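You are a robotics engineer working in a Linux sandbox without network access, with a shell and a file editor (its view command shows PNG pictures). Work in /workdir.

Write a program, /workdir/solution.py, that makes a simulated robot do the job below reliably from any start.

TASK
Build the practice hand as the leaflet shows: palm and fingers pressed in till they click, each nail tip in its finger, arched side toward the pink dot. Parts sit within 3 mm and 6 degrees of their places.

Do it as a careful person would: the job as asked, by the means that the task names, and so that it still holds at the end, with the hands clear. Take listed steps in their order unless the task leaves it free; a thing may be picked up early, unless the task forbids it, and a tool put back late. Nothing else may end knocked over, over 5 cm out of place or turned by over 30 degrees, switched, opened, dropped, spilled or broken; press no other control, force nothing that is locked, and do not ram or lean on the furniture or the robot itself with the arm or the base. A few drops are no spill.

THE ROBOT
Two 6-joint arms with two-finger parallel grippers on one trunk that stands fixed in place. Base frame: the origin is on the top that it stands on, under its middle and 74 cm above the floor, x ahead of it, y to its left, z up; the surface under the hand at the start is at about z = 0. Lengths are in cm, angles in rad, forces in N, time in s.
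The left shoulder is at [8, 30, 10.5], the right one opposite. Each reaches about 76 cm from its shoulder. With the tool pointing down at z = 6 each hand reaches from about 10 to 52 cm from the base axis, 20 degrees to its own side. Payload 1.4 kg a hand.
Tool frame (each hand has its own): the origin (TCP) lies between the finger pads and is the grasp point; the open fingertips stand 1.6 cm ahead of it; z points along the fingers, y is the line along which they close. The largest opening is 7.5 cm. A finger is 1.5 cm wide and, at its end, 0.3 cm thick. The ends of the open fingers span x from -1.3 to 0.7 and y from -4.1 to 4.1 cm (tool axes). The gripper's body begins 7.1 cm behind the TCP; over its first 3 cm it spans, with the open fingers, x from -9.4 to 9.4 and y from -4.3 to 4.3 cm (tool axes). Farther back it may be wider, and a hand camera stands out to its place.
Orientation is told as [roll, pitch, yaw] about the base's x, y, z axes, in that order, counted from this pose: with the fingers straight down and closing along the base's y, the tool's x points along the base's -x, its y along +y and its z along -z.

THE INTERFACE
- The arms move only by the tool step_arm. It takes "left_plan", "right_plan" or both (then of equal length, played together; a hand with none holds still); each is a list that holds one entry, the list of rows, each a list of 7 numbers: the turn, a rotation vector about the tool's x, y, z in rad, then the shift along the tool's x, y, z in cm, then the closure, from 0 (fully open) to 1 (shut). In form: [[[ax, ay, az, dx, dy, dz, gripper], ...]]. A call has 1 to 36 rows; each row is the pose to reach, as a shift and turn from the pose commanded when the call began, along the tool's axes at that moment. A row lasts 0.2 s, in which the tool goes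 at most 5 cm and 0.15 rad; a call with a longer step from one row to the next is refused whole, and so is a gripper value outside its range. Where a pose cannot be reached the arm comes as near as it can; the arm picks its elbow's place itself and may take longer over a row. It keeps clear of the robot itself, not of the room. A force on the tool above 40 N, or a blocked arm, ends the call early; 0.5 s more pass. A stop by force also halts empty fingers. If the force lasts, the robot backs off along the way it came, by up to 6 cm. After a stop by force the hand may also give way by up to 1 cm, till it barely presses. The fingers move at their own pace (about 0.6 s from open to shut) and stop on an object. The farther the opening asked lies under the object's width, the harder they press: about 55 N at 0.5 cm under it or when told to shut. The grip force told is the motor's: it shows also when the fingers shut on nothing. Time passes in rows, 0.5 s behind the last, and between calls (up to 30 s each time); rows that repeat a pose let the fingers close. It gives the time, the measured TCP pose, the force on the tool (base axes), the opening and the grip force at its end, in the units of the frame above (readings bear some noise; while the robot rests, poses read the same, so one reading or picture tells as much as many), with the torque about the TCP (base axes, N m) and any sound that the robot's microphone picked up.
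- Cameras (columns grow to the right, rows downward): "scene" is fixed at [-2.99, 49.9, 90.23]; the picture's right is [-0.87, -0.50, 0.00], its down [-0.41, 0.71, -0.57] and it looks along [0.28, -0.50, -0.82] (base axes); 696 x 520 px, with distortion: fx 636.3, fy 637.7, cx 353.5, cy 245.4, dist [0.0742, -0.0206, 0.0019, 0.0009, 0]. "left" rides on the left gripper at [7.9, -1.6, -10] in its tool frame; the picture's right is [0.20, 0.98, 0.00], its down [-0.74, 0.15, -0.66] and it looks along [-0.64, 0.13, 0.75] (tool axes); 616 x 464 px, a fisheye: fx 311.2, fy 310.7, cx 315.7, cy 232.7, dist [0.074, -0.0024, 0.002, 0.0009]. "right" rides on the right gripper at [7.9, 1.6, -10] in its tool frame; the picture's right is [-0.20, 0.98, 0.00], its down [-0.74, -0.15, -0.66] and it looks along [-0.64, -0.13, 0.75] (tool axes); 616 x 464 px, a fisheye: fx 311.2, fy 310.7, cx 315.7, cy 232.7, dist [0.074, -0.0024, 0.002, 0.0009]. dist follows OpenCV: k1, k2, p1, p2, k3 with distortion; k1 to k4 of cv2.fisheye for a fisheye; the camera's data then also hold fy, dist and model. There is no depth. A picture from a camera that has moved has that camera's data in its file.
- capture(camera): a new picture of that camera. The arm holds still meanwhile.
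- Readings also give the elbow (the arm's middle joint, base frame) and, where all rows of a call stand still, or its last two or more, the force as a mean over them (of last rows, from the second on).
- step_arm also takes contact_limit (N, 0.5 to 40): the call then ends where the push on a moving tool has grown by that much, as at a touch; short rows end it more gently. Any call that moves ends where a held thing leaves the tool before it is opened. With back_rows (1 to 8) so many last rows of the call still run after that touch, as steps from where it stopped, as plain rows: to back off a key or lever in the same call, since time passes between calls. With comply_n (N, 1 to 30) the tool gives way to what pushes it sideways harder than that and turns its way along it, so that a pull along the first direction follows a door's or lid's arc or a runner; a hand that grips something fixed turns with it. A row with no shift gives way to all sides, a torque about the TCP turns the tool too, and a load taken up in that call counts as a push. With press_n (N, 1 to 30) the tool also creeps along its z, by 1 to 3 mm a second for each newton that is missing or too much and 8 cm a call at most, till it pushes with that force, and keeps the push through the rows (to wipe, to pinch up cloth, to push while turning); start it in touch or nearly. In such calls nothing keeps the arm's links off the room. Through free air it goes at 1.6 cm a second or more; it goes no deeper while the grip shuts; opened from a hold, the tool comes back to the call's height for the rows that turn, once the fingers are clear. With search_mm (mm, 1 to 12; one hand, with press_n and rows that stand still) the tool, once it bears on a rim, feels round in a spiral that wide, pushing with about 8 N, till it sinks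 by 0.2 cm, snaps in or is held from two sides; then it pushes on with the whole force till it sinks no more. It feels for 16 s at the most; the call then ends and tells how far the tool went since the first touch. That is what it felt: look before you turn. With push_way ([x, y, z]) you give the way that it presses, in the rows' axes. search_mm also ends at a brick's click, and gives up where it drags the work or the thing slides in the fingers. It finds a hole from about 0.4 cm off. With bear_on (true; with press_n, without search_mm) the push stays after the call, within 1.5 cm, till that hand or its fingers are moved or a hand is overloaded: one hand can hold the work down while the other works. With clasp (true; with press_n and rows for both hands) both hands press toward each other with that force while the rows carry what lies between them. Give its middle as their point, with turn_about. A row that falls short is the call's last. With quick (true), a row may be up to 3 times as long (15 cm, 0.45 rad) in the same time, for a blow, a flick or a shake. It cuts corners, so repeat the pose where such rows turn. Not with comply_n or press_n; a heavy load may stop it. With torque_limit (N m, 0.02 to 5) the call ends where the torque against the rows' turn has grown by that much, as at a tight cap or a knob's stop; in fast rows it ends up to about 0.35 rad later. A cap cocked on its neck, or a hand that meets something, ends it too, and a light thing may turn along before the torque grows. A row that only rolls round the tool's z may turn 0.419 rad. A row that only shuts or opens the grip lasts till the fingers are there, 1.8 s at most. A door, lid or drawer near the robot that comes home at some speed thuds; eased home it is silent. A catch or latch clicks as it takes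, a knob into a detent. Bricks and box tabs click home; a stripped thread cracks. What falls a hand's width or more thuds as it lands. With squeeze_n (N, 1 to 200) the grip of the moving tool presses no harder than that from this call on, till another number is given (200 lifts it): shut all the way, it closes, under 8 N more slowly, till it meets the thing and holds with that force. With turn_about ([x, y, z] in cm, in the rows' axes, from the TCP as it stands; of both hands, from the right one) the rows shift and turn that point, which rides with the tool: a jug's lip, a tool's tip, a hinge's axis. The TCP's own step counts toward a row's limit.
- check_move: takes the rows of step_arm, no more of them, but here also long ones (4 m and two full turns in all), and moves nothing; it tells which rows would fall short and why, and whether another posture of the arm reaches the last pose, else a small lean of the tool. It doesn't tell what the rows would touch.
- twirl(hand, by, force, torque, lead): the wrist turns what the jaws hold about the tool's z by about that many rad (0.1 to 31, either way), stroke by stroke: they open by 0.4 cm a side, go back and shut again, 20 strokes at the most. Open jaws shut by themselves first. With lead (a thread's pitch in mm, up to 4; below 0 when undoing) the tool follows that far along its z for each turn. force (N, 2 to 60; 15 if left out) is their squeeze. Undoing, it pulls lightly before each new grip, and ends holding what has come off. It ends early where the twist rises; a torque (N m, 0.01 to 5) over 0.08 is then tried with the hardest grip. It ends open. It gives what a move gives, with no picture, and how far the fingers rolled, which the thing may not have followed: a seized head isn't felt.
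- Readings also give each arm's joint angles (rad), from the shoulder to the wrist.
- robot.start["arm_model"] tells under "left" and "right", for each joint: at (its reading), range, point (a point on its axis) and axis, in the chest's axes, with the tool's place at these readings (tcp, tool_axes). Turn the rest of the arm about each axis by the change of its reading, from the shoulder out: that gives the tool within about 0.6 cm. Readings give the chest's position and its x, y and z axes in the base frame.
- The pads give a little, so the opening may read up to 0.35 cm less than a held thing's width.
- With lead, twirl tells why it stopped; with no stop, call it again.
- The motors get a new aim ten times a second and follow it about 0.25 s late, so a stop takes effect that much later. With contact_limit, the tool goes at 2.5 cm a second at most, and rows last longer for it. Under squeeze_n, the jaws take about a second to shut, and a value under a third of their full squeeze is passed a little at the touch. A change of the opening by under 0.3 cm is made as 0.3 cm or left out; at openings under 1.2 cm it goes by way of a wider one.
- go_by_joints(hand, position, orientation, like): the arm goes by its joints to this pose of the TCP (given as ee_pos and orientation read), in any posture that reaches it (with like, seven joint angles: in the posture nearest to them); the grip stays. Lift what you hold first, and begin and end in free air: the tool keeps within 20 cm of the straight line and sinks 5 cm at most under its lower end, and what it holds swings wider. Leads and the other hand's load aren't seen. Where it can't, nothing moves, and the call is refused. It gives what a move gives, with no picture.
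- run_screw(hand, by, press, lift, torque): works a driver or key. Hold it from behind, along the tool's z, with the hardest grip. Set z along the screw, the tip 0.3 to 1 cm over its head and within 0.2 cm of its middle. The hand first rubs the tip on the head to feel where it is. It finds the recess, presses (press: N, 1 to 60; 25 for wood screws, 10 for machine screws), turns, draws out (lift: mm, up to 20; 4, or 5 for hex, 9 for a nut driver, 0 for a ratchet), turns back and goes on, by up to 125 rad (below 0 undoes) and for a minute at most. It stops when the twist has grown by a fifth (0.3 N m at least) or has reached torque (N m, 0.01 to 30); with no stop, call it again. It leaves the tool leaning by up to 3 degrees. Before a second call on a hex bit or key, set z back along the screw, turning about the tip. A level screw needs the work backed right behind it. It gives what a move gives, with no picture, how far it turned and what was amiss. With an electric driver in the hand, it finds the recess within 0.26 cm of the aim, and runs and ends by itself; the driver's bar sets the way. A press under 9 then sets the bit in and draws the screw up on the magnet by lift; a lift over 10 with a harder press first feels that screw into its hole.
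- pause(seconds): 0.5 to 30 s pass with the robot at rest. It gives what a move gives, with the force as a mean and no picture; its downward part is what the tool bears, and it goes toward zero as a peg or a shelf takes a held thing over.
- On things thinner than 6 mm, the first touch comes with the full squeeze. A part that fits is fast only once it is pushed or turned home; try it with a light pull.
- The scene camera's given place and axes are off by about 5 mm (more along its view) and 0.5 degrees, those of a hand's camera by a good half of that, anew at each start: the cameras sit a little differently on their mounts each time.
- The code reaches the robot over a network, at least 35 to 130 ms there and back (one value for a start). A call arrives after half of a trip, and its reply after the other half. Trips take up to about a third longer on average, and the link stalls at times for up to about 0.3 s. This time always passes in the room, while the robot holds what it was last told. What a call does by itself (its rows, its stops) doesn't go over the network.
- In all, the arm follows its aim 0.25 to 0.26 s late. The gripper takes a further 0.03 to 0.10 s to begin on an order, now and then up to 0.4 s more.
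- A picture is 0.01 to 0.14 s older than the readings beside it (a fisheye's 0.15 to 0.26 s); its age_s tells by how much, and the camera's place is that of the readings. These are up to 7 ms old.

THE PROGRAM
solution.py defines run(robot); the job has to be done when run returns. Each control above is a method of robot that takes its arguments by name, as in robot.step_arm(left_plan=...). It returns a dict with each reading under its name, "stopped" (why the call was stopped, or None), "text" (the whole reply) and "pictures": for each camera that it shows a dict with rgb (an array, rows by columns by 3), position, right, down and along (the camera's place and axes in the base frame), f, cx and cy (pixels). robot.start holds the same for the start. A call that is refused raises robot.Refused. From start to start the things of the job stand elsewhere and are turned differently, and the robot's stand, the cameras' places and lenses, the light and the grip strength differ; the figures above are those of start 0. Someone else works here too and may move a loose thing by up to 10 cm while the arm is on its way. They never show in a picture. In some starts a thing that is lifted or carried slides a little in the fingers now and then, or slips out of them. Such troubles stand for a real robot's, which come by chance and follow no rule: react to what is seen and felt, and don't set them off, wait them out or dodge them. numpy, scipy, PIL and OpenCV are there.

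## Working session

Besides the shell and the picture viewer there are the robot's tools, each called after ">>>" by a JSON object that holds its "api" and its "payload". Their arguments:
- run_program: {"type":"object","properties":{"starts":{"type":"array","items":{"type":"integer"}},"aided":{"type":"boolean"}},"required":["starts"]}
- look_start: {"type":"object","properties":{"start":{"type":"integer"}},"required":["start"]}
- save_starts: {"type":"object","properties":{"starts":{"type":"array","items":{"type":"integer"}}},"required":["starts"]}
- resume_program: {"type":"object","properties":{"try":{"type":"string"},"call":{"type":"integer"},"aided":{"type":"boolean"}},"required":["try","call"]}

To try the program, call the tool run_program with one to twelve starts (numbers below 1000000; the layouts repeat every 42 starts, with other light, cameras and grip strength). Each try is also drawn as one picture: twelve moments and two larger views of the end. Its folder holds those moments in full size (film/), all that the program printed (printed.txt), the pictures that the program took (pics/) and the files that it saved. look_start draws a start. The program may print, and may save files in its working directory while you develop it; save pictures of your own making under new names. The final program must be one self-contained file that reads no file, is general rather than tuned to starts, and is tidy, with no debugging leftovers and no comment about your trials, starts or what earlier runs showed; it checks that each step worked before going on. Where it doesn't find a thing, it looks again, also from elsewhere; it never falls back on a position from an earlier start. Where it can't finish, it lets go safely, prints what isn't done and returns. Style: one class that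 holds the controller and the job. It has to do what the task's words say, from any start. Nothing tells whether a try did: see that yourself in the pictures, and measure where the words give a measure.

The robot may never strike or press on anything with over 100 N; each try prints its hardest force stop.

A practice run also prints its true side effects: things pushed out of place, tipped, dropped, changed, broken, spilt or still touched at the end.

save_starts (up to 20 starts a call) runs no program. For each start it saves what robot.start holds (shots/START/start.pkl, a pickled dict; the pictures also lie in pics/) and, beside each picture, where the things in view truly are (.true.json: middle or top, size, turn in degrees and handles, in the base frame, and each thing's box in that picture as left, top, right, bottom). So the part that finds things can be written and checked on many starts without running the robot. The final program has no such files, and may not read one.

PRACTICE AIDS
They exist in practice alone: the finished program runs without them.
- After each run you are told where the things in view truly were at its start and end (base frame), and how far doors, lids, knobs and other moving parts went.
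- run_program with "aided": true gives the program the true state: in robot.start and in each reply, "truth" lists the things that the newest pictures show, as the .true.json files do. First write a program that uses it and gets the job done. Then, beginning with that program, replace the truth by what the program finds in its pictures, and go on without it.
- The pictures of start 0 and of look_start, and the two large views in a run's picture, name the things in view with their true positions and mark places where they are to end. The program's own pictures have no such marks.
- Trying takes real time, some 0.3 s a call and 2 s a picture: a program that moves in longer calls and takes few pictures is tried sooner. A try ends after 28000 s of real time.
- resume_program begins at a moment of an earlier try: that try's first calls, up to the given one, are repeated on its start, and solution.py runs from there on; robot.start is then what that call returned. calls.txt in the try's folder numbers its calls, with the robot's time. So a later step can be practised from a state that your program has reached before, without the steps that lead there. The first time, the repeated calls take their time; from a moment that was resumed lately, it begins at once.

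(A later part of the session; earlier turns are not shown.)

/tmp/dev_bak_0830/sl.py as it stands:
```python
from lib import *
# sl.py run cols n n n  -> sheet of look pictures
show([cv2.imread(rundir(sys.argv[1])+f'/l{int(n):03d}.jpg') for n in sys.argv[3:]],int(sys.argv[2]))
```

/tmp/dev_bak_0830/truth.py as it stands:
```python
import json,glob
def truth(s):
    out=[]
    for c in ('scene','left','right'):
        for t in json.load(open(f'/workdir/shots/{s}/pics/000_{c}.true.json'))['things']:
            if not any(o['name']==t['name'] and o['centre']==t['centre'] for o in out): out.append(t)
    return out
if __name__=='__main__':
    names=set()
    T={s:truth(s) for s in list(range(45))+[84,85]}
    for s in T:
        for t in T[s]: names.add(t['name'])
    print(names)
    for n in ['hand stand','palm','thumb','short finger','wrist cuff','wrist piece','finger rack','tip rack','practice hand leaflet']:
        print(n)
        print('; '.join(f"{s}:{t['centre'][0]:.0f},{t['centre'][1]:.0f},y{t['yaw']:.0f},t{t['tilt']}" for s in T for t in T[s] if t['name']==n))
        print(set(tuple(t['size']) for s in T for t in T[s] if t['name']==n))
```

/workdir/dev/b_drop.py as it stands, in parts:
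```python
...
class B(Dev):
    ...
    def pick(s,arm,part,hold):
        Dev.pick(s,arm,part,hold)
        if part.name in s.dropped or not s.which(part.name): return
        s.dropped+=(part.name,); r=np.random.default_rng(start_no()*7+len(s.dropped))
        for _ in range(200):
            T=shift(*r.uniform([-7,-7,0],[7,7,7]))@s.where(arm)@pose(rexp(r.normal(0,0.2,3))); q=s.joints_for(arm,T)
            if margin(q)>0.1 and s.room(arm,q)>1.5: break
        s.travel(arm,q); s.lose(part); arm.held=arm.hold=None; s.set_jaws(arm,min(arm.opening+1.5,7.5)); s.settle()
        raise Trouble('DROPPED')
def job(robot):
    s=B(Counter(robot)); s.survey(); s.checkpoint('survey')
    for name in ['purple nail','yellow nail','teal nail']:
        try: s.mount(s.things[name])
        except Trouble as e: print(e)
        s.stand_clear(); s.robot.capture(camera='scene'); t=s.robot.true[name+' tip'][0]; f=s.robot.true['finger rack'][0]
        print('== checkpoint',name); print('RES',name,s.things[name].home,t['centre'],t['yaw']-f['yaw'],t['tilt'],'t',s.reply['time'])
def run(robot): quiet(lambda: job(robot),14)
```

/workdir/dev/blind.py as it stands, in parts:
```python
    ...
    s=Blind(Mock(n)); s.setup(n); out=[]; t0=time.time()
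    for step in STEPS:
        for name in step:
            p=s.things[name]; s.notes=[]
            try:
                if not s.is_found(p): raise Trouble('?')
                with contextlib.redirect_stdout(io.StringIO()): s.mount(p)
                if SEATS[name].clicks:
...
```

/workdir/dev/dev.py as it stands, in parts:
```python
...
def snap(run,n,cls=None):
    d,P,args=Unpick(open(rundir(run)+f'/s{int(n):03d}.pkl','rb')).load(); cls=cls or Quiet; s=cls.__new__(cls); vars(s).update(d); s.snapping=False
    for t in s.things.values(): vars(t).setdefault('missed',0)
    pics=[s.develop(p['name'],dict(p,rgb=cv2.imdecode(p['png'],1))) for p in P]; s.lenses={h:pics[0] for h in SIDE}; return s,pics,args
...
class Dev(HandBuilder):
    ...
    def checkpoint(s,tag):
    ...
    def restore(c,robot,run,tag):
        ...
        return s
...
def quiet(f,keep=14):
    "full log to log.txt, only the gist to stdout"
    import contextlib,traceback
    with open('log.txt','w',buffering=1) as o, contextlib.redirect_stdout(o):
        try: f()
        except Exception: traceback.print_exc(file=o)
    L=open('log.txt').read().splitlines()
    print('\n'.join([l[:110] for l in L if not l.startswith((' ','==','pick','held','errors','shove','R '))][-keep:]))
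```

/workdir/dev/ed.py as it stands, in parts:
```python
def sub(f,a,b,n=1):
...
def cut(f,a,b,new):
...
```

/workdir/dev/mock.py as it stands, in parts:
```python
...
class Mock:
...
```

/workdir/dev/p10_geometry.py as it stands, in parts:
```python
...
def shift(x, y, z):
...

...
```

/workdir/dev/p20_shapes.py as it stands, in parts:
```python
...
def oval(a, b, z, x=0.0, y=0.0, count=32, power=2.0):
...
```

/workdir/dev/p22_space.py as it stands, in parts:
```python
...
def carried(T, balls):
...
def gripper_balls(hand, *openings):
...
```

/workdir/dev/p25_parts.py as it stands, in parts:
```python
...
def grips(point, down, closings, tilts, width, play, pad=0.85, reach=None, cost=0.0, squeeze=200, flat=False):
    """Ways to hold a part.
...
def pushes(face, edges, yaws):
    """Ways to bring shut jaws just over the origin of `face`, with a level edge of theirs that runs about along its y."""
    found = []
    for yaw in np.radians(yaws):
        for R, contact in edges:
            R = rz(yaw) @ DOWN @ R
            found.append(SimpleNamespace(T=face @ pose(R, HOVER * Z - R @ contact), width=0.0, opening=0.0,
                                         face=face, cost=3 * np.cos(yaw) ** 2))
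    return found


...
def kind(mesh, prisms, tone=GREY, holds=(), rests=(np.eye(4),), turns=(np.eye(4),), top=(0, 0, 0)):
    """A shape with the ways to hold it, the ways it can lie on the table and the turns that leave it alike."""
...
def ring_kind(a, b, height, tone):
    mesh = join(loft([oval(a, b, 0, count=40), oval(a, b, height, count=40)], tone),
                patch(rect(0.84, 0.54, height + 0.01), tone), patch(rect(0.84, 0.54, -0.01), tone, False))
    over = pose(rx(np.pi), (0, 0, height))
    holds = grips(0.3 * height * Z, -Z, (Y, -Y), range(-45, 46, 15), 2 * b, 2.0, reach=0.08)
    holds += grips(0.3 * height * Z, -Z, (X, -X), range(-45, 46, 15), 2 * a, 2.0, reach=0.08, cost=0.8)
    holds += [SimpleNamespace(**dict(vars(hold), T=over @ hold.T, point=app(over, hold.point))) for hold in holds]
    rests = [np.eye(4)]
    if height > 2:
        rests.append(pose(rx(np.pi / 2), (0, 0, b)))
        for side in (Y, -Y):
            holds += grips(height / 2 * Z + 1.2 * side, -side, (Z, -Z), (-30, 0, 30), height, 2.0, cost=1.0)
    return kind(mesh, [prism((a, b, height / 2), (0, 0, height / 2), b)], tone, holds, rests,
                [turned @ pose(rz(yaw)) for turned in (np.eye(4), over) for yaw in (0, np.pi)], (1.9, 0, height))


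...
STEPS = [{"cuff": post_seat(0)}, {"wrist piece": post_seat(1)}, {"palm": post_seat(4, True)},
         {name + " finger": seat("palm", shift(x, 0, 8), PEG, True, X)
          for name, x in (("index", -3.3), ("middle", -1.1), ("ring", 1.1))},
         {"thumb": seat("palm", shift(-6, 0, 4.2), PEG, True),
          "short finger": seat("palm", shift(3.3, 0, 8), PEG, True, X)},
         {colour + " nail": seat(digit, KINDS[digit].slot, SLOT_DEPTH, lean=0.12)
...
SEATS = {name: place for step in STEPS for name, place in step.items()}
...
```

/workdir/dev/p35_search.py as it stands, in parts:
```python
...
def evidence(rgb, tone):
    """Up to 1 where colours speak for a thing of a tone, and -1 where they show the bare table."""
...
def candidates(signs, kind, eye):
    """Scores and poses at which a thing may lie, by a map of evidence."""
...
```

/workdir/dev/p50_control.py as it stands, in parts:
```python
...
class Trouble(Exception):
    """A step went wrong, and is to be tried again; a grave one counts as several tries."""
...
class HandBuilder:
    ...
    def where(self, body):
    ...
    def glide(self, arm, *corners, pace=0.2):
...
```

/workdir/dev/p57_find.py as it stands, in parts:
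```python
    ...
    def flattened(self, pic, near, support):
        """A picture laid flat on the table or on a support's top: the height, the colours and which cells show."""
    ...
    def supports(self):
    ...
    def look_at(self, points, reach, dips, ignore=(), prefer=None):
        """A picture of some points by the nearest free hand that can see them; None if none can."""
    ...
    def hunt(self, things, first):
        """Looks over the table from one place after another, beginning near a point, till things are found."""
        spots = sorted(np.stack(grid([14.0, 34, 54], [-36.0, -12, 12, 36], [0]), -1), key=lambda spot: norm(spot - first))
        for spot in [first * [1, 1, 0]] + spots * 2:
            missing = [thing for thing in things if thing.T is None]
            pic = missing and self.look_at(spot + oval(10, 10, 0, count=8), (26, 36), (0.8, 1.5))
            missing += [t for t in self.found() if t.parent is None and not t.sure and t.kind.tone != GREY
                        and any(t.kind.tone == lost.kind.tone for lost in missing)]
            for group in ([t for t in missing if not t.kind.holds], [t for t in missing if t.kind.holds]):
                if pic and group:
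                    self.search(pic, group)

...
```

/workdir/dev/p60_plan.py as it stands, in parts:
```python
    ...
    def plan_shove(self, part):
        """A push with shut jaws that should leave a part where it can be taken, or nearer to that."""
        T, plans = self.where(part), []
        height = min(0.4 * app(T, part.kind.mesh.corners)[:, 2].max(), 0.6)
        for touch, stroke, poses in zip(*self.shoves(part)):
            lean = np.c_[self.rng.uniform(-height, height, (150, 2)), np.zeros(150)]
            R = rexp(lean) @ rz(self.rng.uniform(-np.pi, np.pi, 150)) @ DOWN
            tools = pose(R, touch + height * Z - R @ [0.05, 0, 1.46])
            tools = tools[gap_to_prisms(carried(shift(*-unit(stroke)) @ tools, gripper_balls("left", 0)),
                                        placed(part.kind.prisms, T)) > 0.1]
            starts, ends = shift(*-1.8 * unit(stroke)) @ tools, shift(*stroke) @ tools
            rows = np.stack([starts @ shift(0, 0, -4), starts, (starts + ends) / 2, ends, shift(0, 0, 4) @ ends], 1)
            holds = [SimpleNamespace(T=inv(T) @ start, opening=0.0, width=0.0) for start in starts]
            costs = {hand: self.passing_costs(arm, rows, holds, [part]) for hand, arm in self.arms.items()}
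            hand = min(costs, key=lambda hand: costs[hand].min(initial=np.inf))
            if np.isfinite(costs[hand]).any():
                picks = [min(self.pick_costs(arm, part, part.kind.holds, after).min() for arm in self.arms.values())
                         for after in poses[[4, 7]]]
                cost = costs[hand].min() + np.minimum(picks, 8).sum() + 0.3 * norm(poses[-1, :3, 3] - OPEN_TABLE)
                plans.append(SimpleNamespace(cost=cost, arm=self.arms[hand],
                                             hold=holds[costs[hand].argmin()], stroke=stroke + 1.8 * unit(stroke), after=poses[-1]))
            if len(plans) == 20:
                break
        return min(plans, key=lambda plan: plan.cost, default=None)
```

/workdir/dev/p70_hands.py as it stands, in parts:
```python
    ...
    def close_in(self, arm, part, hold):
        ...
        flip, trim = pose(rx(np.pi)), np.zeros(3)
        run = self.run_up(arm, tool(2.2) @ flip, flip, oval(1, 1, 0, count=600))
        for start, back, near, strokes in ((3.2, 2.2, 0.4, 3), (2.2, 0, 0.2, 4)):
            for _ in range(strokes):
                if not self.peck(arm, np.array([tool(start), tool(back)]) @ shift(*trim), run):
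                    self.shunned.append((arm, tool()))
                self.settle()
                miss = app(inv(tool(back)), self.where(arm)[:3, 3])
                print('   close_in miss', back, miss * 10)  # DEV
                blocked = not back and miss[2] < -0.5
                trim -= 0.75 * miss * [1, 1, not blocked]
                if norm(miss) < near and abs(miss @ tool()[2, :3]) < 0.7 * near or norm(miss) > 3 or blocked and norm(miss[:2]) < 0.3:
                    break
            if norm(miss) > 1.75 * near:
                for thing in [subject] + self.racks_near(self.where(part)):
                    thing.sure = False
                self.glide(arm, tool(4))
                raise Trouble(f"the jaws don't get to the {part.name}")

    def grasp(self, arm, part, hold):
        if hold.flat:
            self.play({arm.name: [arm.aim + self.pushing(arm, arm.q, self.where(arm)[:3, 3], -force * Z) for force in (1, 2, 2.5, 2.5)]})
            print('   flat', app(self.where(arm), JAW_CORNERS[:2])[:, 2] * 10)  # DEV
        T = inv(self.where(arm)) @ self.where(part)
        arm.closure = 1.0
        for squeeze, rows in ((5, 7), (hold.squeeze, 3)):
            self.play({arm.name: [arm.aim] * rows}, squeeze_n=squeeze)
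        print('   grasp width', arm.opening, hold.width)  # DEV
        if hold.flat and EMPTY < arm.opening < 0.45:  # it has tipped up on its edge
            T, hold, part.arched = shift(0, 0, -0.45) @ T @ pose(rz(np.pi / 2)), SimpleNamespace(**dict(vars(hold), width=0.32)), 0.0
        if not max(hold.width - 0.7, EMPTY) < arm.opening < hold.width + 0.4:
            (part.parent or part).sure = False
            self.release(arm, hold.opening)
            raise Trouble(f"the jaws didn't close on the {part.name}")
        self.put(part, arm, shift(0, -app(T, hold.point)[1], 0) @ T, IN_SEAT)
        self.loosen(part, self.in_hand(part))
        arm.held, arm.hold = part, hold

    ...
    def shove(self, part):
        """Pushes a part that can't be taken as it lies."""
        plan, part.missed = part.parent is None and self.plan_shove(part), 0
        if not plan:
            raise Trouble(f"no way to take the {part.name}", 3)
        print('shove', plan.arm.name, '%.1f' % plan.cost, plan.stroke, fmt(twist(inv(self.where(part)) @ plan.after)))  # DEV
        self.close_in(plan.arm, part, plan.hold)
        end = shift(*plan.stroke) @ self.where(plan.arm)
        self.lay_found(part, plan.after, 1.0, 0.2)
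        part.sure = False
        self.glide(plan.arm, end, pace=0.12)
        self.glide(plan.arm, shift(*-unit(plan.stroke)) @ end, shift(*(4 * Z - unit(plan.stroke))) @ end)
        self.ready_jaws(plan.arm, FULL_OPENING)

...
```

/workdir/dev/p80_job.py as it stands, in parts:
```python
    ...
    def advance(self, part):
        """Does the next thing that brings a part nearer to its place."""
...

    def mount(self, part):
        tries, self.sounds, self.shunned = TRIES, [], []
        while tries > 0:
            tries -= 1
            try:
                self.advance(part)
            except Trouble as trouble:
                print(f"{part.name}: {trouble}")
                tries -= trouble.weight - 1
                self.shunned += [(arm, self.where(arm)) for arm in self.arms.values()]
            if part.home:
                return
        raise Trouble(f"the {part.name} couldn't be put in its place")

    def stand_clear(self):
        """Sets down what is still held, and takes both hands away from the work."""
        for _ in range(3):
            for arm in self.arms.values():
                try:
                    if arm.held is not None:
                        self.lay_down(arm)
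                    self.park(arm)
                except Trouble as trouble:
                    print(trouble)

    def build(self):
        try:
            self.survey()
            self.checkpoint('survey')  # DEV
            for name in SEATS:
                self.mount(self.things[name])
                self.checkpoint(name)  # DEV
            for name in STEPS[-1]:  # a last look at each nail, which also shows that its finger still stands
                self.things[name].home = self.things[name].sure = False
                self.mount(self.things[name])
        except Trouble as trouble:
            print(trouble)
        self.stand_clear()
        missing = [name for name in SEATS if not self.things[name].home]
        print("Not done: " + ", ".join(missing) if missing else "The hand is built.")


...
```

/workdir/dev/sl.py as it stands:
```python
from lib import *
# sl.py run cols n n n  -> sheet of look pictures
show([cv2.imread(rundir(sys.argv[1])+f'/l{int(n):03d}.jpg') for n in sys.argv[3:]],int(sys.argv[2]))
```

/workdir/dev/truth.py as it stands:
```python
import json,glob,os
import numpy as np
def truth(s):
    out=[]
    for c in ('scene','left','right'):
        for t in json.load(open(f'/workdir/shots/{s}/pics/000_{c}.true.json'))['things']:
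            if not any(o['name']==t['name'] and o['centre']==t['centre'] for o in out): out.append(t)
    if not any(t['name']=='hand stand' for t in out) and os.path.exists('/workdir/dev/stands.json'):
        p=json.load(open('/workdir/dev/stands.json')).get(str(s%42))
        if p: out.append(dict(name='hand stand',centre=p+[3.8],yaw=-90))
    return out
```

>>> {"api": "run_program", "payload": {"starts": [171,180,182,168], "aided": true}}

```text
start 171: the program ran to its end; ended at 271 s after 110 calls; force stops 0; side effects: ph tip purple is still touched; picture: runs/043_start171/film.png
truly, at the start (base frame, cm): wrist cuff middle [22.5, 25.0, 0.5], turned 179.0 degrees; wrist piece middle [48.0, 8.5, 1.5], turned 176.0 degrees; yellow nail tip middle [30.5, -16.0, 2.2], turned -113.0 degrees; purple nail tip middle [25.3, -28.5, 2.2], turned -113.0 degrees; teal nail tip middle [29.2, -19.1, 2.2], turned -113.0 degrees; blue nail tip middle [26.6, -25.4, 2.2], turned -113.0 degrees; red nail tip middle [27.9, -22.2, 2.2], turned -113.0 degrees; palm middle [45.3, 30.4, 1.7], turned 107.0 degrees; long finger middle [43.1, -28.0, 5.3], turned -79.0 degrees; medium finger middle [40.7, -15.6, 4.8], turned -79.0 degrees; medium finger middle [42.3, -23.9, 4.8], turned -79.0 degrees; short finger middle [46.9, 4.0, 0.9], turned 70.0 degrees; thumb middle [34.7, 24.3, 0.9], turned -87.0 degrees; finger rack middle [41.5, -19.7, 0.9], turned -79.0 degrees; tip rack middle [27.9, -22.2, 0.7], turned -113.0 degrees; practice hand leaflet middle [60.5, -27.1, 13.3], turned -96.0 degrees
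truly, at the end (base frame, cm): wrist cuff middle [22.5, 25.0, 0.5], turned 179.0 degrees; wrist piece middle [48.0, 8.5, 1.5], turned 176.0 degrees; yellow nail tip middle [30.5, -15.9, 2.2], turned -113.0 degrees; purple nail tip middle [31.6, -43.1, 31.1], turned 149.0 degrees; teal nail tip middle [29.2, -19.1, 2.2], turned -113.0 degrees; blue nail tip middle [26.5, -25.4, 2.2], turned -113.0 degrees; red nail tip middle [27.9, -22.2, 2.2], turned -113.0 degrees; palm middle [45.3, 30.4, 1.7], turned 107.0 degrees; long finger middle [43.1, -28.0, 5.3], turned -79.0 degrees; medium finger middle [40.7, -15.6, 4.8], turned -79.0 degrees; medium finger middle [42.3, -23.9, 4.8], turned -79.0 degrees; short finger middle [46.9, 4.0, 0.9], turned 70.0 degrees; thumb middle [34.7, 24.3, 0.9], turned -87.0 degrees; tip rack middle [27.9, -22.2, 0.7], turned -113.0 degrees; finger rack middle [41.5, -19.7, 0.9], turned -79.0 degrees; hand stand middle [31.0, 5.0, 3.8], turned -90.0 degrees
AttributeError: 'types.SimpleNamespace' object has no attribute 'parent'

start 180: the program ran to its end; ended at 205 s after 91 calls; force stops 0; side effects: ph tip purple is still touched; picture: runs/043_start180/film.png
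truly, at the start (base frame, cm): wrist cuff middle [49.0, 11.0, 0.5], turned 153.0 degrees; wrist piece middle [36.5, 18.9, 1.5], turned 90.0 degrees; purple nail tip middle [22.5, -16.5, 2.2], turned -55.0 degrees; palm middle [21.2, 27.7, 1.7], turned -179.0 degrees; long finger middle [44.5, -24.0, 5.3], turned -86.0 degrees; medium finger middle [43.5, -11.4, 4.8], turned -86.0 degrees; medium finger middle [44.2, -19.8, 4.8], turned -86.0 degrees; short finger middle [33.5, -14.6, 0.9], turned -134.0 degrees; thumb middle [23.8, 7.4, 0.9], turned 175.0 degrees; finger rack middle [43.9, -15.6, 0.9], turned -86.0 degrees; practice hand leaflet middle [61.3, -28.6, 13.3], turned -94.0 degrees; hand stand middle [36.0, 5.0, 3.8], turned -90.0 degrees; tip rack middle [18.6, -10.9, 0.7], turned -55.0 degrees
truly, at the end (base frame, cm): wrist cuff middle [49.0, 11.0, 0.5], turned 153.0 degrees; wrist piece middle [36.5, 18.9, 1.5], turned 90.0 degrees; yellow nail tip middle [14.8, -5.4, 2.2], turned -56.0 degrees; purple nail tip middle [29.8, 43.9, 33.1], turned 28.0 degrees; teal nail tip middle [16.7, -8.2, 2.2], turned -56.0 degrees; blue nail tip middle [20.7, -13.8, 2.2], turned -56.0 degrees; red nail tip middle [18.6, -11.1, 2.2], turned -56.0 degrees; palm middle [21.2, 27.7, 1.7], turned -179.0 degrees; long finger middle [44.5, -24.0, 5.3], turned -86.0 degrees; medium finger middle [43.5, -11.4, 4.8], turned -86.0 degrees; medium finger middle [44.2, -19.8, 4.8], turned -86.0 degrees; short finger middle [33.5, -14.6, 0.9], turned -134.0 degrees; thumb middle [23.8, 7.4, 0.9], turned 175.0 degrees; tip rack middle [18.6, -11.0, 0.7], turned -56.0 degrees; finger rack middle [43.9, -15.6, 0.9], turned -86.0 degrees; hand stand middle [36.0, 5.0,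 3.8], turned -90.0 degrees
AttributeError: 'types.SimpleNamespace' object has no attribute 'parent'

start 182: the program ran to its end; ended at 2143 s after 977 calls; force stops 0; side effects: none; picture: runs/043_start182/film.png
truly, at the start (base frame, cm): wrist cuff middle [29.8, 20.9, 0.5], turned -2.0 degrees; wrist piece middle [34.8, 29.9, 1.5], turned -130.0 degrees; yellow nail tip middle [11.1, -9.5, 2.2], turned -65.0 degrees; purple nail tip middle [17.0, -21.8, 2.2], turned -65.0 degrees; teal nail tip middle [12.6, -12.6, 2.2], turned -65.0 degrees; blue nail tip middle [15.5, -18.7, 2.2], turned -65.0 degrees; red nail tip middle [14.1, -15.6, 2.2], turned -65.0 degrees; palm middle [42.6, 7.5, 1.7], turned 62.0 degrees; long finger middle [31.3, -22.6, 5.3], turned -128.0 degrees; medium finger middle [39.0, -12.6, 4.8], turned -128.0 degrees; medium finger middle [33.9, -19.3, 4.8], turned -128.0 degrees; short finger middle [29.5, -34.3, 0.9], turned -68.0 degrees; thumb middle [13.1, 18.5, 0.9], turned 170.0 degrees; finger rack middle [36.4, -15.9, 0.9], turned -128.0 degrees; hand stand middle [26.0, 10.0, 3.8], turned -90.0 degrees; practice hand leaflet middle [61.4, -7.7, 13.3], turned -90.0 degrees
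truly, at the end (base frame, cm): wrist cuff middle [29.8, 20.9, 0.5], turned -2.0 degrees; wrist piece middle [34.8, 29.9, 1.5], turned -130.0 degrees; yellow nail tip middle [25.3, 2.2, 0.2], turned 127.0 degrees; purple nail tip middle [25.0, -7.0, 0.2], turned -89.0 degrees; teal nail tip middle [25.0, -9.7, 0.2], turned 154.0 degrees; blue nail tip middle [15.5, -18.7, 2.2], turned -65.0 degrees; red nail tip middle [14.1, -15.6, 2.2], turned -65.0 degrees; palm middle [42.6, 7.5, 1.7], turned 62.0 degrees; long finger middle [31.3, -22.6, 5.3], turned -128.0 degrees; medium finger middle [33.9, -19.3, 4.8], turned -128.0 degrees; short finger middle [29.5, -34.3, 0.9], turned -68.0 degrees; thumb middle [13.1, 18.5, 0.9], turned 170.0 degrees; finger rack middle [36.4, -15.9, 0.9], turned -128.0 degrees; tip rack middle [14.0, -15.7, 0.7], turned -65.0 degrees; hand stand middle [26.0, 10.0, 3.8], turned -90.0 degrees; practice hand leaflet middle [61.4, -7.7, 13.3], turned -90.0 degrees
RES 23 ends15 up1/0.17 tip 2.8 [3.98, 3.45, 3.44] True

start 168: the program ran to its end; ended at 815 s after 376 calls; force stops 0; side effects: ph tip red is still touched; picture: runs/043_start168/film.png
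truly, at the start (base frame, cm): wrist cuff middle [35.6, 35.4, 0.5], turned -117.0 degrees; wrist piece middle [53.6, 34.1, 1.5], turned 43.0 degrees; yellow nail tip middle [18.4, -3.9, 2.2], turned -92.0 degrees; purple nail tip middle [17.8, -17.5, 2.2], turned -92.0 degrees; teal nail tip middle [18.2, -7.3, 2.2], turned -92.0 degrees; blue nail tip middle [17.9, -14.1, 2.2], turned -92.0 degrees; red nail tip middle [18.1, -10.7, 2.2], turned -92.0 degrees; palm middle [21.9, 19.9, 1.7], turned -116.0 degrees; long finger middle [38.9, -19.7, 5.3], turned -103.0 degrees; medium finger middle [41.7, -7.5, 4.8], turned -103.0 degrees; medium finger middle [39.9, -15.7, 4.8], turned -103.0 degrees; short finger middle [21.5, 8.3, 0.9], turned -76.0 degrees; thumb middle [34.0, -32.4, 0.9], turned -21.0 degrees; finger rack middle [40.8, -11.6, 0.9], turned -103.0 degrees; hand stand middle [36.0, 10.0, 3.8], turned -90.0 degrees; practice hand leaflet middle [61.5, -7.4, 13.3], turned -88.0 degrees
truly, at the end (base frame, cm): wrist cuff middle [35.6, 35.4, 0.5], turned -117.0 degrees; wrist piece middle [53.6, 34.1, 1.5], turned 43.0 degrees; yellow nail tip middle [42.7, 25.1, 0.2], turned 94.0 degrees; purple nail tip middle [32.8, -4.9, 0.2], turned -94.0 degrees; teal nail tip middle [43.2, 14.1, 0.2], turned 73.0 degrees; blue nail tip middle [17.9, -14.3, 2.1], turned -93.0 degrees; red nail tip middle [30.7, 43.3, 32.8], turned 29.0 degrees; palm middle [21.9, 19.9, 1.7], turned -116.0 degrees; long finger middle [38.9, -19.7, 5.3], turned -103.0 degrees; medium finger middle [41.7, -7.5, 4.8], turned -103.0 degrees; medium finger middle [39.9, -15.7, 4.8], turned -103.0 degrees; short finger middle [21.5, 8.3, 0.9], turned -76.0 degrees; thumb middle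 [34.0, -32.4, 0.9], turned -21.0 degrees; tip rack middle [17.9, -10.9, 0.7], turned -93.0 degrees; finger rack middle [40.8, -11.6, 0.9], turned -103.0 degrees; hand stand middle [36.0, 10.0, 3.8], turned -90.0 degrees
AttributeError: 'types.SimpleNamespace' object has no attribute 'parent'
```

```bash
cd /workdir/runs; for r in 171 180 182 168; do echo == $r; grep "^RES\|^T \|no way\|nail" 043_start$r/log.txt | grep -v "look\|search" | cut -c1-120; done; tail -22 043_start171/log.txt | cut -c1-170
```

```text
== 171
T 0 no room for the right arm
== 180
T 0 no room for the left arm
== 182
RES 0 edge30 up1/0.22 tip 2.6 [1.63, 0.99, 0.0] False
RES 1 ends30 up1/0.16 tip 2.5 [3.64, 3.4, 3.4] True
RES 2 edge30p up1/0.25 tip 2.4 [1.99, 0.0, 0.0] False
RES 3 edgeT20 up1/0.23 tip 2.4 [0.66, 0.0, 0.0] False
RES 4 edge15 up1/0.22 tip 2.5 [1.86, 0.7, 0.0] False
T 5 the jaws don't get to the yellow nail
RES 6 edge30 up-1/0.12 tip 3.8 [1.06, 1.03, 1.03] True
RES 7 ends30 up-1/0.17 tip 2.8 [3.46, 3.4, 3.4] True
RES 8 edge30p up-1/0.06 tip 2.0 [1.06, 1.06, 1.05] True
T 9 the jaws don't get to the yellow nail
RES 10 edge15 up1/0.27 tip 3.0 [0.49, 0.0, 0.0] False
RES 11 ends15 up1/0.17 tip 2.4 [3.45, 3.42, 3.42] True
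RES 12 edge30 up-1/0.07 tip 2.5 [1.09, 0.23, 0.23] True
RES 13 ends30 up1/0.09 tip 2.2 [3.46, 3.4, 3.4] True
RES 14 edge30p up-1/0.18 tip 2.3 [1.05, 1.05, 1.03] True
RES 15 edgeT20 up-1/0.05 tip 4.0 [1.08, 1.03, 0.06] False
RES 16 edge15 up-1/0.09 tip 3.8 [1.06, 1.03, 1.03] True
no way
RES 18 edge30 up1/0.27 tip 3.1 [1.03, 0.0, 0.0] False
RES 19 ends30 up1/0.11 tip 1.9 [3.46, 3.4, 3.4] True
RES 20 edge30p up-1/0.15 tip 3.1 [1.57, 0.23, 0.23] True
RES 21 edgeT20 up1/0.13 tip 3.6 [0.0, 0.0, 0.0] False
T 22 the jaws don't get to the teal nail
RES 23 ends15 up1/0.17 tip 2.8 [3.98, 3.45, 3.44] True
== 168
RES 0 edge15 up-1/0.07 tip 3.1 [1.07, 0.0, 0.0] False
RES 1 ends15 up-1/0.09 tip 3.0 [3.45, 3.42, 3.42] True
no way
RES 3 ends30 up1/0.19 tip 16.0 [3.45, 3.4, 3.4] True
RES 4 edge30p up1/0.35 tip 3.1 [1.03, 0.0, 0.0] False
no way
RES 6 edge15 up-1/0.16 tip 2.3 [1.04, 0.24, 0.24] True
T 7 the teal nail isn't where it was
no way
T 9 no room for the left arm
   jam [150. 131.]
T 0 no room for the right arm
Traceback (most recent call last):
  File "/workdir/dev/dev.py", line 112, in quiet
    try: f()
         ~^^
  File "solution.py", line 41, in <lambda>
    def run(robot): quiet(lambda: job(robot),1)
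                                  ~~~^^^^^^^
  File "solution.py", line 24, in job
    s.locate(part); c={h:s.pick_costs(a,part,holds) for h,a in s.arms.items()}; h=min(c,key=lambda h:c[h].min()); arm=s.arms[h]
    ~~~~~~~~^^^^^^
  File "all", line 1722, in locate
    if part is root or not there(pic):
                           ~~~~~^^^^^
  File "all", line 1706, in there
    return (self.is_found(part) and (part is root or self.recognise([pic], root, self.family(root), SLIGHT))
                                                                                 ~~~~~~~~~~~^^^^^^
  File "all", line 1557, in family
    while body.parent is not None and not self.is_arm(body.parent):
          ^^^^^^^^^^^
AttributeError: 'types.SimpleNamespace' object has no attribute 'parent'
```

```bash
cd /workdir/dev
cat > t_chain.py <<'EOF'
from dev import *
from mock import *
s=Dev.restore(Mock(0),'043_start182','survey'); arm=s.arms['left']
ends=[h for side in (Y,) for h in grips((0,0,1.76),side,(Z,-Z),(0,),3.52,1.0,reach=0.08)]
top=grips((0,0,3.0),-Z,(Y,-Y),range(-90,61,5),0.32,1.3,reach=0.55)
def gaps(A,B):
    a,b=(np.array([carried(h.T,gripper_balls(hand,h.opening,h.width)) for h in some]) for hand,some in (('left',A),('right',B)))
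    return np.array([[ (cdist(x[:,:3],y[:,:3])-x[:,3:]-y[:,3]).min() for y in b] for x in a])
for z in (0.9,1.1,1.3,1.5,1.7):
  for reach in (0.3,0.45):
    out=[]
    for tilt in (-30,-15,0,15):
        mid=grips((0,0,z),-Y,(X,-X),(tilt,),1.2,0.9,reach=reach)
        out+=['%d: %.2f/%.2f'%(tilt,gaps(ends,[m]).max(),gaps(top,[m]).max()) for m in mid]
    print('edge',z,reach,out)
for z in (0.9,1.1,1.3,1.5,1.7):
  for reach in (0.1,0.3):
    out=[]
    for tilt in (-30,-15,0,15):
        mid=grips((0,0,z),X,(Y,-Y),(tilt,),0.32,1.3,reach=reach)
        out+=['%d: %.2f/%.2f'%(tilt,gaps(ends,[m]).max(),gaps(top,[m]).max()) for m in mid]
    print('face',z,reach,out)
EOF
python t_chain.py; grep -n "DROPPED" -A14 ../runs/042_start180/log.txt | tail -16 | cut -c1-120
```

```text
edge 0.9 0.3 ['-30: 0.45/0.86', '-30: 0.34/0.88', '-15: 0.40/0.65', '-15: 0.16/1.05', '0: 0.27/0.29', '0: 0.06/1.16', '15: 0.23/-0.09', '15: 0.01/1.08']
edge 0.9 0.45 ['-30: 0.39/0.84', '-30: 0.22/0.83', '-15: 0.34/0.60', '-15: 0.10/1.04', '0: 0.31/0.21', '0: -0.05/1.15', '15: 0.18/-0.18', '15: -0.08/1.10']
edge 1.1 0.3 ['-30: 0.62/0.71', '-30: 0.45/0.74', '-15: 0.58/0.50', '-15: 0.33/0.90', '0: 0.47/0.18', '0: 0.16/1.00', '15: 0.41/-0.16', '15: 0.13/0.92']
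edge 1.1 0.45 ['-30: 0.56/0.71', '-30: 0.35/0.69', '-15: 0.53/0.48', '-15: 0.28/0.89', '0: 0.49/0.10', '0: 0.07/0.99', '15: 0.37/-0.20', '15: 0.07/0.94']
edge 1.3 0.3 ['-30: 0.80/0.59', '-30: 0.60/0.60', '-15: 0.76/0.36', '-15: 0.51/0.75', '0: 0.66/0.04', '0: 0.30/0.84', '15: 0.59/-0.20', '15: 0.23/0.76']
edge 1.3 0.45 ['-30: 0.72/0.56', '-30: 0.52/0.54', '-15: 0.72/0.34', '-15: 0.47/0.74', '0: 0.68/0.01', '0: 0.24/0.83', '15: 0.57/-0.23', '15: 0.10/0.80']
edge 1.5 0.3 ['-30: 0.96/0.43', '-30: 0.76/0.47', '-15: 0.95/0.23', '-15: 0.70/0.62', '0: 0.81/-0.09', '0: 0.47/0.70', '15: 0.60/-0.20', '15: 0.30/0.63']
edge 1.5 0.45 ['-30: 0.89/0.43', '-30: 0.70/0.41', '-15: 0.91/0.22', '-15: 0.61/0.61', '0: 0.72/-0.13', '0: 0.36/0.68', '15: 0.47/-0.25', '15: 0.18/0.67']
edge 1.7 0.3 ['-30: 1.05/0.29', '-30: 0.94/0.34', '-15: 0.95/0.11', '-15: 0.86/0.47', '0: 0.66/-0.11', '0: 0.59/0.58', '15: 0.50/-0.20', '15: 0.41/0.50']
edge 1.7 0.45 ['-30: 0.99/0.31', '-30: 0.88/0.28', '-15: 0.87/0.11', '-15: 0.77/0.46', '0: 0.56/-0.15', '0: 0.48/0.56', '15: 0.41/-0.28', '15: 0.32/0.55']
face 0.9 0.1 ['-30: 0.26/1.17', '-30: 0.08/1.36', '-15: 0.29/1.08', '-15: 0.06/1.36', '0: 0.26/0.78', '0: -0.19/1.27', '15: 0.16/0.60', '15: -0.15/1.21']
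face 0.9 0.3 ['-30: 0.17/1.10', '-30: 0.02/1.27', '-15: 0.22/0.97', '-15: -0.09/1.32', '0: 0.28/0.65', '0: -0.14/1.22', '15: 0.22/0.44', '15: -0.20/1.18']
face 1.1 0.1 ['-30: 0.43/0.99', '-30: 0.26/1.18', '-15: 0.49/0.92', '-15: 0.17/1.17', '0: 0.46/0.65', '0: -0.01/1.07', '15: 0.36/0.47', '15: -0.19/1.01']
face 1.1 0.3 ['-30: 0.36/0.91', '-30: 0.21/1.09', '-15: 0.41/0.80', '-15: 0.05/1.12', '0: 0.47/0.50', '0: -0.19/1.03', '15: 0.32/0.32', '15: -0.30/0.98']
face 1.3 0.1 ['-30: 0.61/0.82', '-30: 0.44/1.02', '-15: 0.66/0.74', '-15: 0.32/0.98', '0: 0.66/0.51', '0: 0.05/0.87', '15: 0.39/0.36', '15: -0.14/0.82']
face 1.3 0.3 ['-30: 0.51/0.72', '-30: 0.41/0.91', '-15: 0.60/0.64', '-15: 0.23/0.93', '0: 0.58/0.38', '0: -0.11/0.84', '15: 0.25/0.19', '15: -0.22/0.78']
face 1.5 0.1 ['-30: 0.79/0.66', '-30: 0.64/0.85', '-15: 0.85/0.55', '-15: 0.49/0.80', '0: 0.59/0.35', '0: 0.17/0.67', '15: 0.26/0.28', '15: 0.02/0.63']
face 1.5 0.3 ['-30: 0.67/0.55', '-30: 0.61/0.74', '-15: 0.80/0.49', '-15: 0.42/0.73', '0: 0.43/0.24', '0: 0.06/0.65', '15: 0.11/0.09', '15: -0.08/0.58']
face 1.7 0.1 ['-30: 0.95/0.52', '-30: 0.83/0.67', '-15: 0.78/0.37', '-15: 0.67/0.61', '0: 0.43/0.21', '0: 0.32/0.47', '15: 0.15/0.14', '15: 0.12/0.45']
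face 1.7 0.3 ['-30: 0.84/0.38', '-30: 0.80/0.58', '-15: 0.68/0.29', '-15: 0.59/0.54', '0: 0.31/0.07', '0: 0.24/0.47', '15: -0.02/0.04', '15: -0.07/0.38']
--
418:teal nail: DROPPED
419-      search 128 
420-      search 129 
421-      search 130 
422-      search 131 
423-      search 132 
424-      search 133 
425-      search 134 
426-      search 135 
427-      search 136 
428-      search 137 
429-      search 138 
430-      search 139 
431-      search 140 
432-      search 141 
```

```bash
cd /workdir/dev; python sl.py 042_start180 3 128 129 130; cat > t1.py <<'EOF'
from dev import *
for n in (128,129,130,131):
    s,pics,args=snap('042_start180',n); pic=pics[0]; things,near,_=args; t=things[0]; eye=s.where(s.cameras[pic['name']])[:3,3]
    print(n,t.name,t.fell,near,eye)
    i,j=np.argmin(abs(TABLE_X-20.3)),np.argmin(abs(TABLE_Y+12.1))
    for sup in [None]+s.supports():
        level,col,shown=s.flattened(pic,near,sup); ev=evidence(col,t.kind.tone); sg=(ev*shown).astype(np.float32)
        print('  ',sup and sup.name,level,'shown',shown[i-6:i+6,j-6:j+6].mean().round(2),'ev',np.maximum(ev,0)[i-9:i+9,j-9:j+9].sum().round(1),np.maximum(sg,0)[i-9:i+9,j-9:j+9].sum().round(1),[round(c[0],2) for c in candidates(sg,t.kind,eye-level*Z)][:3])
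EOF
python t1.py
```

```text
128 teal nail True None [ 26.501 -27.655  19.889]
   None 0.0 shown 0.05 ev 27.7 0.1 []
   stand 1.36 shown 0.0 ev 25.3 0.0 []
   finger rack 1.8 shown 0.0 ev 24.3 0.0 []
   tip rack 1.33 shown 0.44 ev 25.8 6.1 []
129 teal nail True None [ 21.328 -27.298  20.515]
   None 0.0 shown 0.03 ev 24.2 0.2 []
   stand 1.36 shown 0.0 ev 20.1 0.0 []
   finger rack 1.8 shown 0.0 ev 19.6 0.0 []
   tip rack 1.33 shown 0.69 ev 20.0 12.6 []
130 teal nail True None [ 20.651 -17.126  25.793]
   None 0.0 shown 0.03 ev 2.4 0.1 []
   stand 1.36 shown 0.0 ev 2.2 0.0 []
   finger rack 1.8 shown 0.0 ev 2.2 0.0 []
   tip rack 1.33 shown 0.05 ev 2.2 0.2 []
131 teal nail True None [10.186 27.867 22.451]
   None 0.0 shown 0.0 ev 6.1 0.0 []
   stand 1.36 shown 0.0 ev 6.4 0.0 []
   finger rack 1.8 shown 0.0 ev 6.5 0.0 []
   tip rack 1.33 shown 0.0 ev 6.4 0.0 []
```

View /workdir/out/a.png

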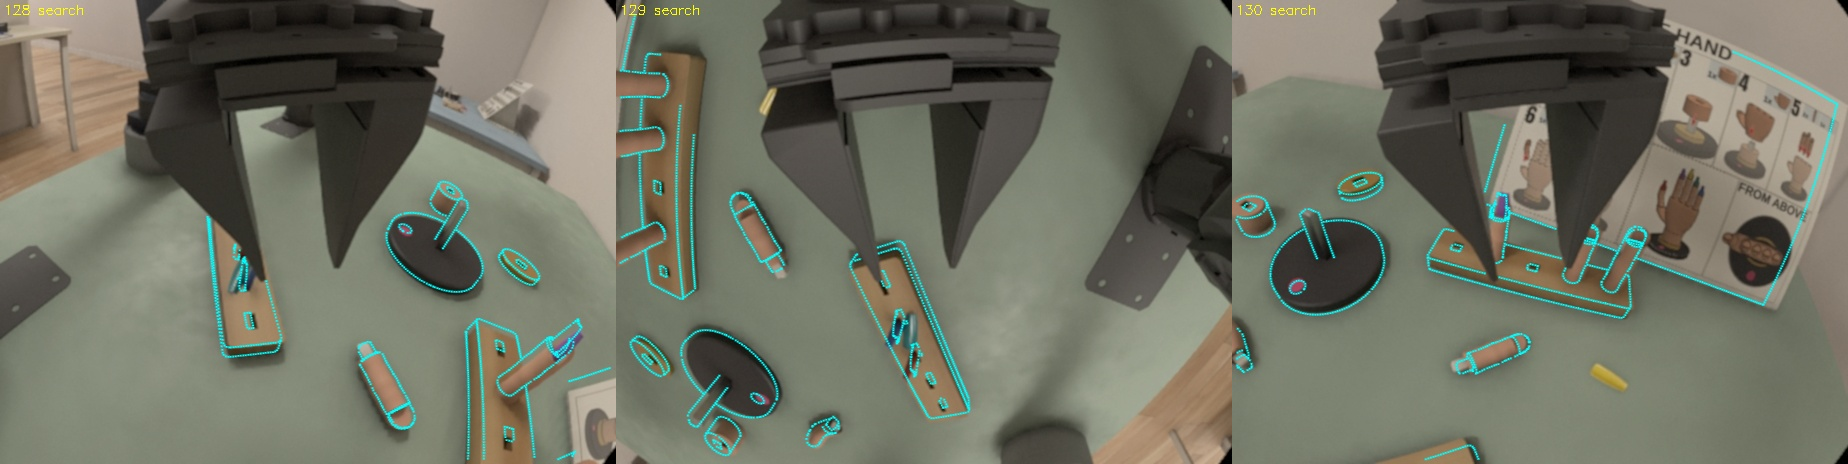

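```bash
cd /workdir/dev; cat > e.py <<'EOF'
from ed import *
sub('p25_parts.py','''    for side in (Y, -Y):
        holds += grips((0, 0, 0.7), side, (X, -X), (0,), 1.2, 1.0, reach=0.08, cost=1.0, squeeze=8, flat=True)
''','''    for side in (1, -1):  # lying flat, it is taken by its ends, and passed back by way of a hold on its middle
        holds += grips((0, 0, 1.76), side * Y, (Z, -Z), (-12, 0, 12), 3.52, 1.0, reach=0.08, cost=1.0, squeeze=15, flat=True)
        holds += grips((0, 0, 1.35), side * Y, (X, -X), (-30, -20), 1.2, 0.9, reach=0.35, cost=1.0, squeeze=8)
        holds += grips((0, 0, 1.45), side * X, (Y, -Y), (-30, -20), 0.32, 1.3, reach=0.5, cost=1.0, squeeze=15)
''')
cut('p70_hands.py','''        if hold.flat:
            self.play''','''        T = inv(self.where(arm)) @ self.where(part)
        arm.closure = 1.0''','')
cut('p70_hands.py','''        if hold.flat and EMPTY''','''        if not max(hold.width - 0.7''','')
sub('p70_hands.py','''                print('   close_in miss', back, miss * 10)  # DEV
''','''                print('   close_in miss', back, miss * 10)  # DEV
                if hold.flat and not back:
                    miss[2] -= np.clip(miss[2], -0.3, 0)
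''')
sub('p25_parts.py','''face=face, cost=3 * np.cos(yaw) ** 2))''','''face=face, cost=3 * np.cos(yaw) ** 2, flat=False))''')
sub('p60_plan.py','''holds = [SimpleNamespace(T=inv(T) @ start, opening=0.0, width=0.0) for start in starts]''',
 '''holds = [SimpleNamespace(T=inv(T) @ start, opening=0.0, width=0.0, flat=height < 0.25) for start in starts]''')
sub('p70_hands.py','''        end = shift(*plan.stroke) @ self.where(plan.arm)
''','''        start = shift(0, 0, -0.3 * plan.hold.flat) @ self.where(plan.arm)
        end = shift(*plan.stroke) @ start
''')
sub('p70_hands.py','self.glide(plan.arm, end, pace=0.12)','self.glide(plan.arm, start, end, pace=0.12)')
sub('p57_find.py','''        for spot in [first * [1, 1, 0]] + spots * 2:
            missing = [thing for thing in things if thing.T is None]
            pic = missing and self.look_at(spot + oval(10, 10, 0, count=8), (26, 36), (0.8, 1.5))
''','''        views = [(first * [1, 1, 0], 10, 26)] + [(first * [1, 1, 0], 5, 17)] * 2 * things[0].fell
        for spot, radius, far in views + [(spot, 10, 26) for spot in spots] + views + [(spot, 10, 22) for spot in spots]:
            missing = [thing for thing in things if thing.T is None]
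            pic = missing and self.look_at(spot + oval(radius, radius, 0, count=8), (far, far + 10), (0.8, 1.5))
''')
cut('p80_job.py','''    def mount(self, part):''','''    def stand_clear''','''    def mount(self, part):
        """Works on a part till it is home or the tries are used up."""
        tries, self.sounds, self.shunned = TRIES, [], []
        while tries > 0 and not part.home:
            tries -= 1
            try:
                self.advance(part)
            except Trouble as trouble:
                print(f"{part.name}: {trouble}")
                tries -= trouble.weight - 1
                self.shunned += [(arm, self.where(arm)) for arm in self.arms.values()]
        self.checkpoint(part.name)  # DEV
        if not part.home:
            self.stand_clear()

    def finish(self, step):
        """Mounts the parts of a step; one that resists is tried again after the others."""
        parts = [self.things[name] for name in step]
        for part in parts * 2:
            if not part.home:
                self.mount(part)
        for part in parts:
            if not part.home:
                raise Trouble(f"the {part.name} couldn't be put in its place")

''')
cut('p80_job.py','''            for name in SEATS:
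                self.mount''','''        except Trouble as trouble:
            print(trouble)
        self.stand_clear()''','''            for step in STEPS:
                self.finish(step)
            for name in STEPS[-1]:  # a last look at each nail, which also shows that its finger still stands
                self.things[name].home = self.things[name].sure = False
            self.finish(STEPS[-1])
''')
sub('b_drop.py','''    for name in ['purple nail','yellow nail','teal nail']:
        try: s.mount(s.things[name])
        except Trouble as e: print(e)
''','''    for name in ['purple nail','yellow nail','teal nail']:
        s.mount(s.things[name])
''')
sub('b_drop.py','''T=shift(*r.uniform([-7,-7,0],[7,7,7]))@s.where(arm)''','''T=shift(*r.uniform([-5,-5,0],[5,5,9])+r.uniform(0,0.8)*(s.where(s.things['stand'])-s.where(arm))[:3,3]*[1,1,0])@s.where(arm)''')
sub('b_drop.py',"print('== checkpoint',name); ","")
sub('b_drop.py',"job(robot),14)","job(robot),0)")
sub('dev.py',"[-keep:]))","[-max(keep,1):]))")
EOF
python e.py; cat mock.py | head -60; cat blind.py
```

```text
from lib import *
import runpy
class Mock:
    class Refused(Exception): pass
    def __init__(s,n):
        s.start=pickle.load(open(f'/workdir/shots/{n}/start.pkl','rb')); s.t=0; s.w={h:7.5 for h in SIDE}; s.calls=0
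        s.T={h:pose(Rotation.from_euler('xyz',s.start[h+'_orientation']).as_matrix()@DOWN,s.start[h+'_ee_pos']) for h in SIDE}
    def reply(s):
        r=dict(s.start,stopped=None,time=s.t,text=''); s.calls+=1
        for h in SIDE: r[h+'_ee_pos']=s.T[h][:3,3].tolist(); r[h+'_orientation']=Rotation.from_matrix(s.T[h][:3,:3]@DOWN).as_euler('xyz').tolist(); r[h+'_grip_width']=s.w[h]
        return r
    def step_arm(s,**k):
        for h in SIDE:
            if h+'_plan' in k:
                R=np.array(k[h+'_plan'][0]); assert 1<=len(R)<=36 and 0<=R[:,6].min() and R[:,6].max()<=1; T=np.concatenate([[np.eye(4)],pose(rexp(R[:,:3]),R[:,3:6])]); d=twist(inv(T[:-1])@T[1:])
                assert norm(d[:,:3]).max()<5 and norm(d[:,3:]).max()<0.15,d
                assert margin(ik(h,s.T[h]@T)).min()>-0.035,ik(h,s.T[h]@T)
                s.T[h]=s.T[h]@T[-1]; s.w[h]=7.5*(1-R[-1,6]); n=len(R)
        s.t+=0.2*n+0.5; return s.reply()
    def go_by_joints(s,hand,position,orientation): s.T[hand]=pose(Rotation.from_euler('xyz',orientation).as_matrix()@DOWN,position); s.t+=1; return s.reply()
    def pause(s,seconds): s.t+=seconds; return s.reply()
    def capture(s,camera): return s.start
if __name__=='__main__':
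    n=int(sys.argv[1]); os.makedirs(f'/tmp/m_start{n}',exist_ok=True); os.chdir(f'/tmp/m_start{n}'); m=Mock(n); t=time.time(); runpy.run_path('/workdir/solution.py')['run'](m); print('sim',m.t,'calls',m.calls,'cpu',time.time()-t)
from dev import *
from mock import Mock
import io,contextlib
class Blind(Dev):
    "perfect arms and eyes: tests planning only"
    def setup(s,n):
        s.from_truth(truth(n)); s.t=0; s.width=0; s.notes=[]; s.unseen=placed([BACK_WALL],s.things['stand'].T)
        for a in s.arms.values(): a.q=a.aim=s.rest_postures(a)[0]; a.synced=True; a.friction*=1e-6; a.error*=0
        for t in s.things.values(): t.sure=True
    def play(s,aims,**o):
        for h,rows in aims.items():
            a=s.arms[h]; rows=s.short_rows(a,rows); a.q=a.aim=rows[-1]; s.t+=0.2*len(rows)+.5
            if margin(rows).min()<-0.01 and 'squeeze_n' not in o: s.notes.append('LIMIT%.2f'%margin(rows).min())
            a.opening=FULL_OPENING*(1-a.closure) if a.closure<1 else s.width
        return True
    def follow(s,ways,pace=1.0,hold=2,learn=True): return super().follow(ways,pace,hold,False)
    def grasp(s,arm,part,hold): s.width=hold.width if arm.held is None else arm.opening; return super().grasp(arm,part,hold)
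    def settle(s): s.t+=.6
    def capture(s,n): s.t+=2; return {}
    def recognise(s,*a,**k): return True
    def shows(s,*a): return True
    def check_roll(s,p): pass
    def locate(s,p): p.sure=True
    def match(s,*a): return NS(items=[])
    def press(s,*a): s.sounds=['snap']
    def watch(s,arm,*a,**k):
        r=super().watch(arm,*a,**k)
        if not r: s.notes.append('noeye')
        return r
    def hand_over(s,*a): s.notes.append('H'); return super().hand_over(*a)
    def push_home(s,*a): s.width=0; return super().push_home(*a)
    def tamp(s,arm,part,push): s.notes.append("t%s%.1f"%(arm.name[0],s.push_costs(arm,part,[push])[0])); return super().tamp(arm,part,push)
    def shove(s,*a): s.width=0; s.notes.append('S'); return super().shove(*a)
    def lay_down(s,*a): s.notes.append('L'); return super().lay_down(*a)
    def insert(s,arm):
        s.notes.append('%s%.1f'%(arm.name[0]+'E'*(arm.hold.cost==3),s.place_costs(arm,arm.held,[s.present_hold(arm)]).min())); return super().insert(arm)
    def advance(s,p):
        try: super().advance(p)
        except Trouble as e:
            s.notes.append('<'+str(e)[:22]+'>')
            if sum(n[0]=='<' for n in s.notes)>2: raise RuntimeError('x')
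            raise
if __name__=='__main__':
  for n in map(int,sys.argv[1:]):
    s=Blind(Mock(n)); s.setup(n); out=[]; t0=time.time()
    for step in STEPS:
        for name in step:
            p=s.things[name]; s.notes=[]
            try:
                if not s.is_found(p): raise Trouble('?')
                with contextlib.redirect_stdout(io.StringIO()): s.mount(p)
                if SEATS[name].clicks:
                    c=min(s.push_costs(a,p,p.kind.pushes).min() for a in s.arms.values())
                    if c>2.5: s.notes.append('push%.1f'%c)
            except (Trouble,RuntimeError) as e:
                s.notes.append('FAIL' if s.notes else '?'); s.put(p,s.things[SEATS[name].base],SEATS[name].T,IN_SEAT); s.shunned=[]
                for a in s.arms.values(): a.q=a.aim=s.rest_postures(a)[0]; a.held=None
            out.append(name[:2]+':'+','.join(s.notes))
    print(n,' '.join(out),'%.0f/%.0f'%(s.t,time.time()-t0),flush=True)
```

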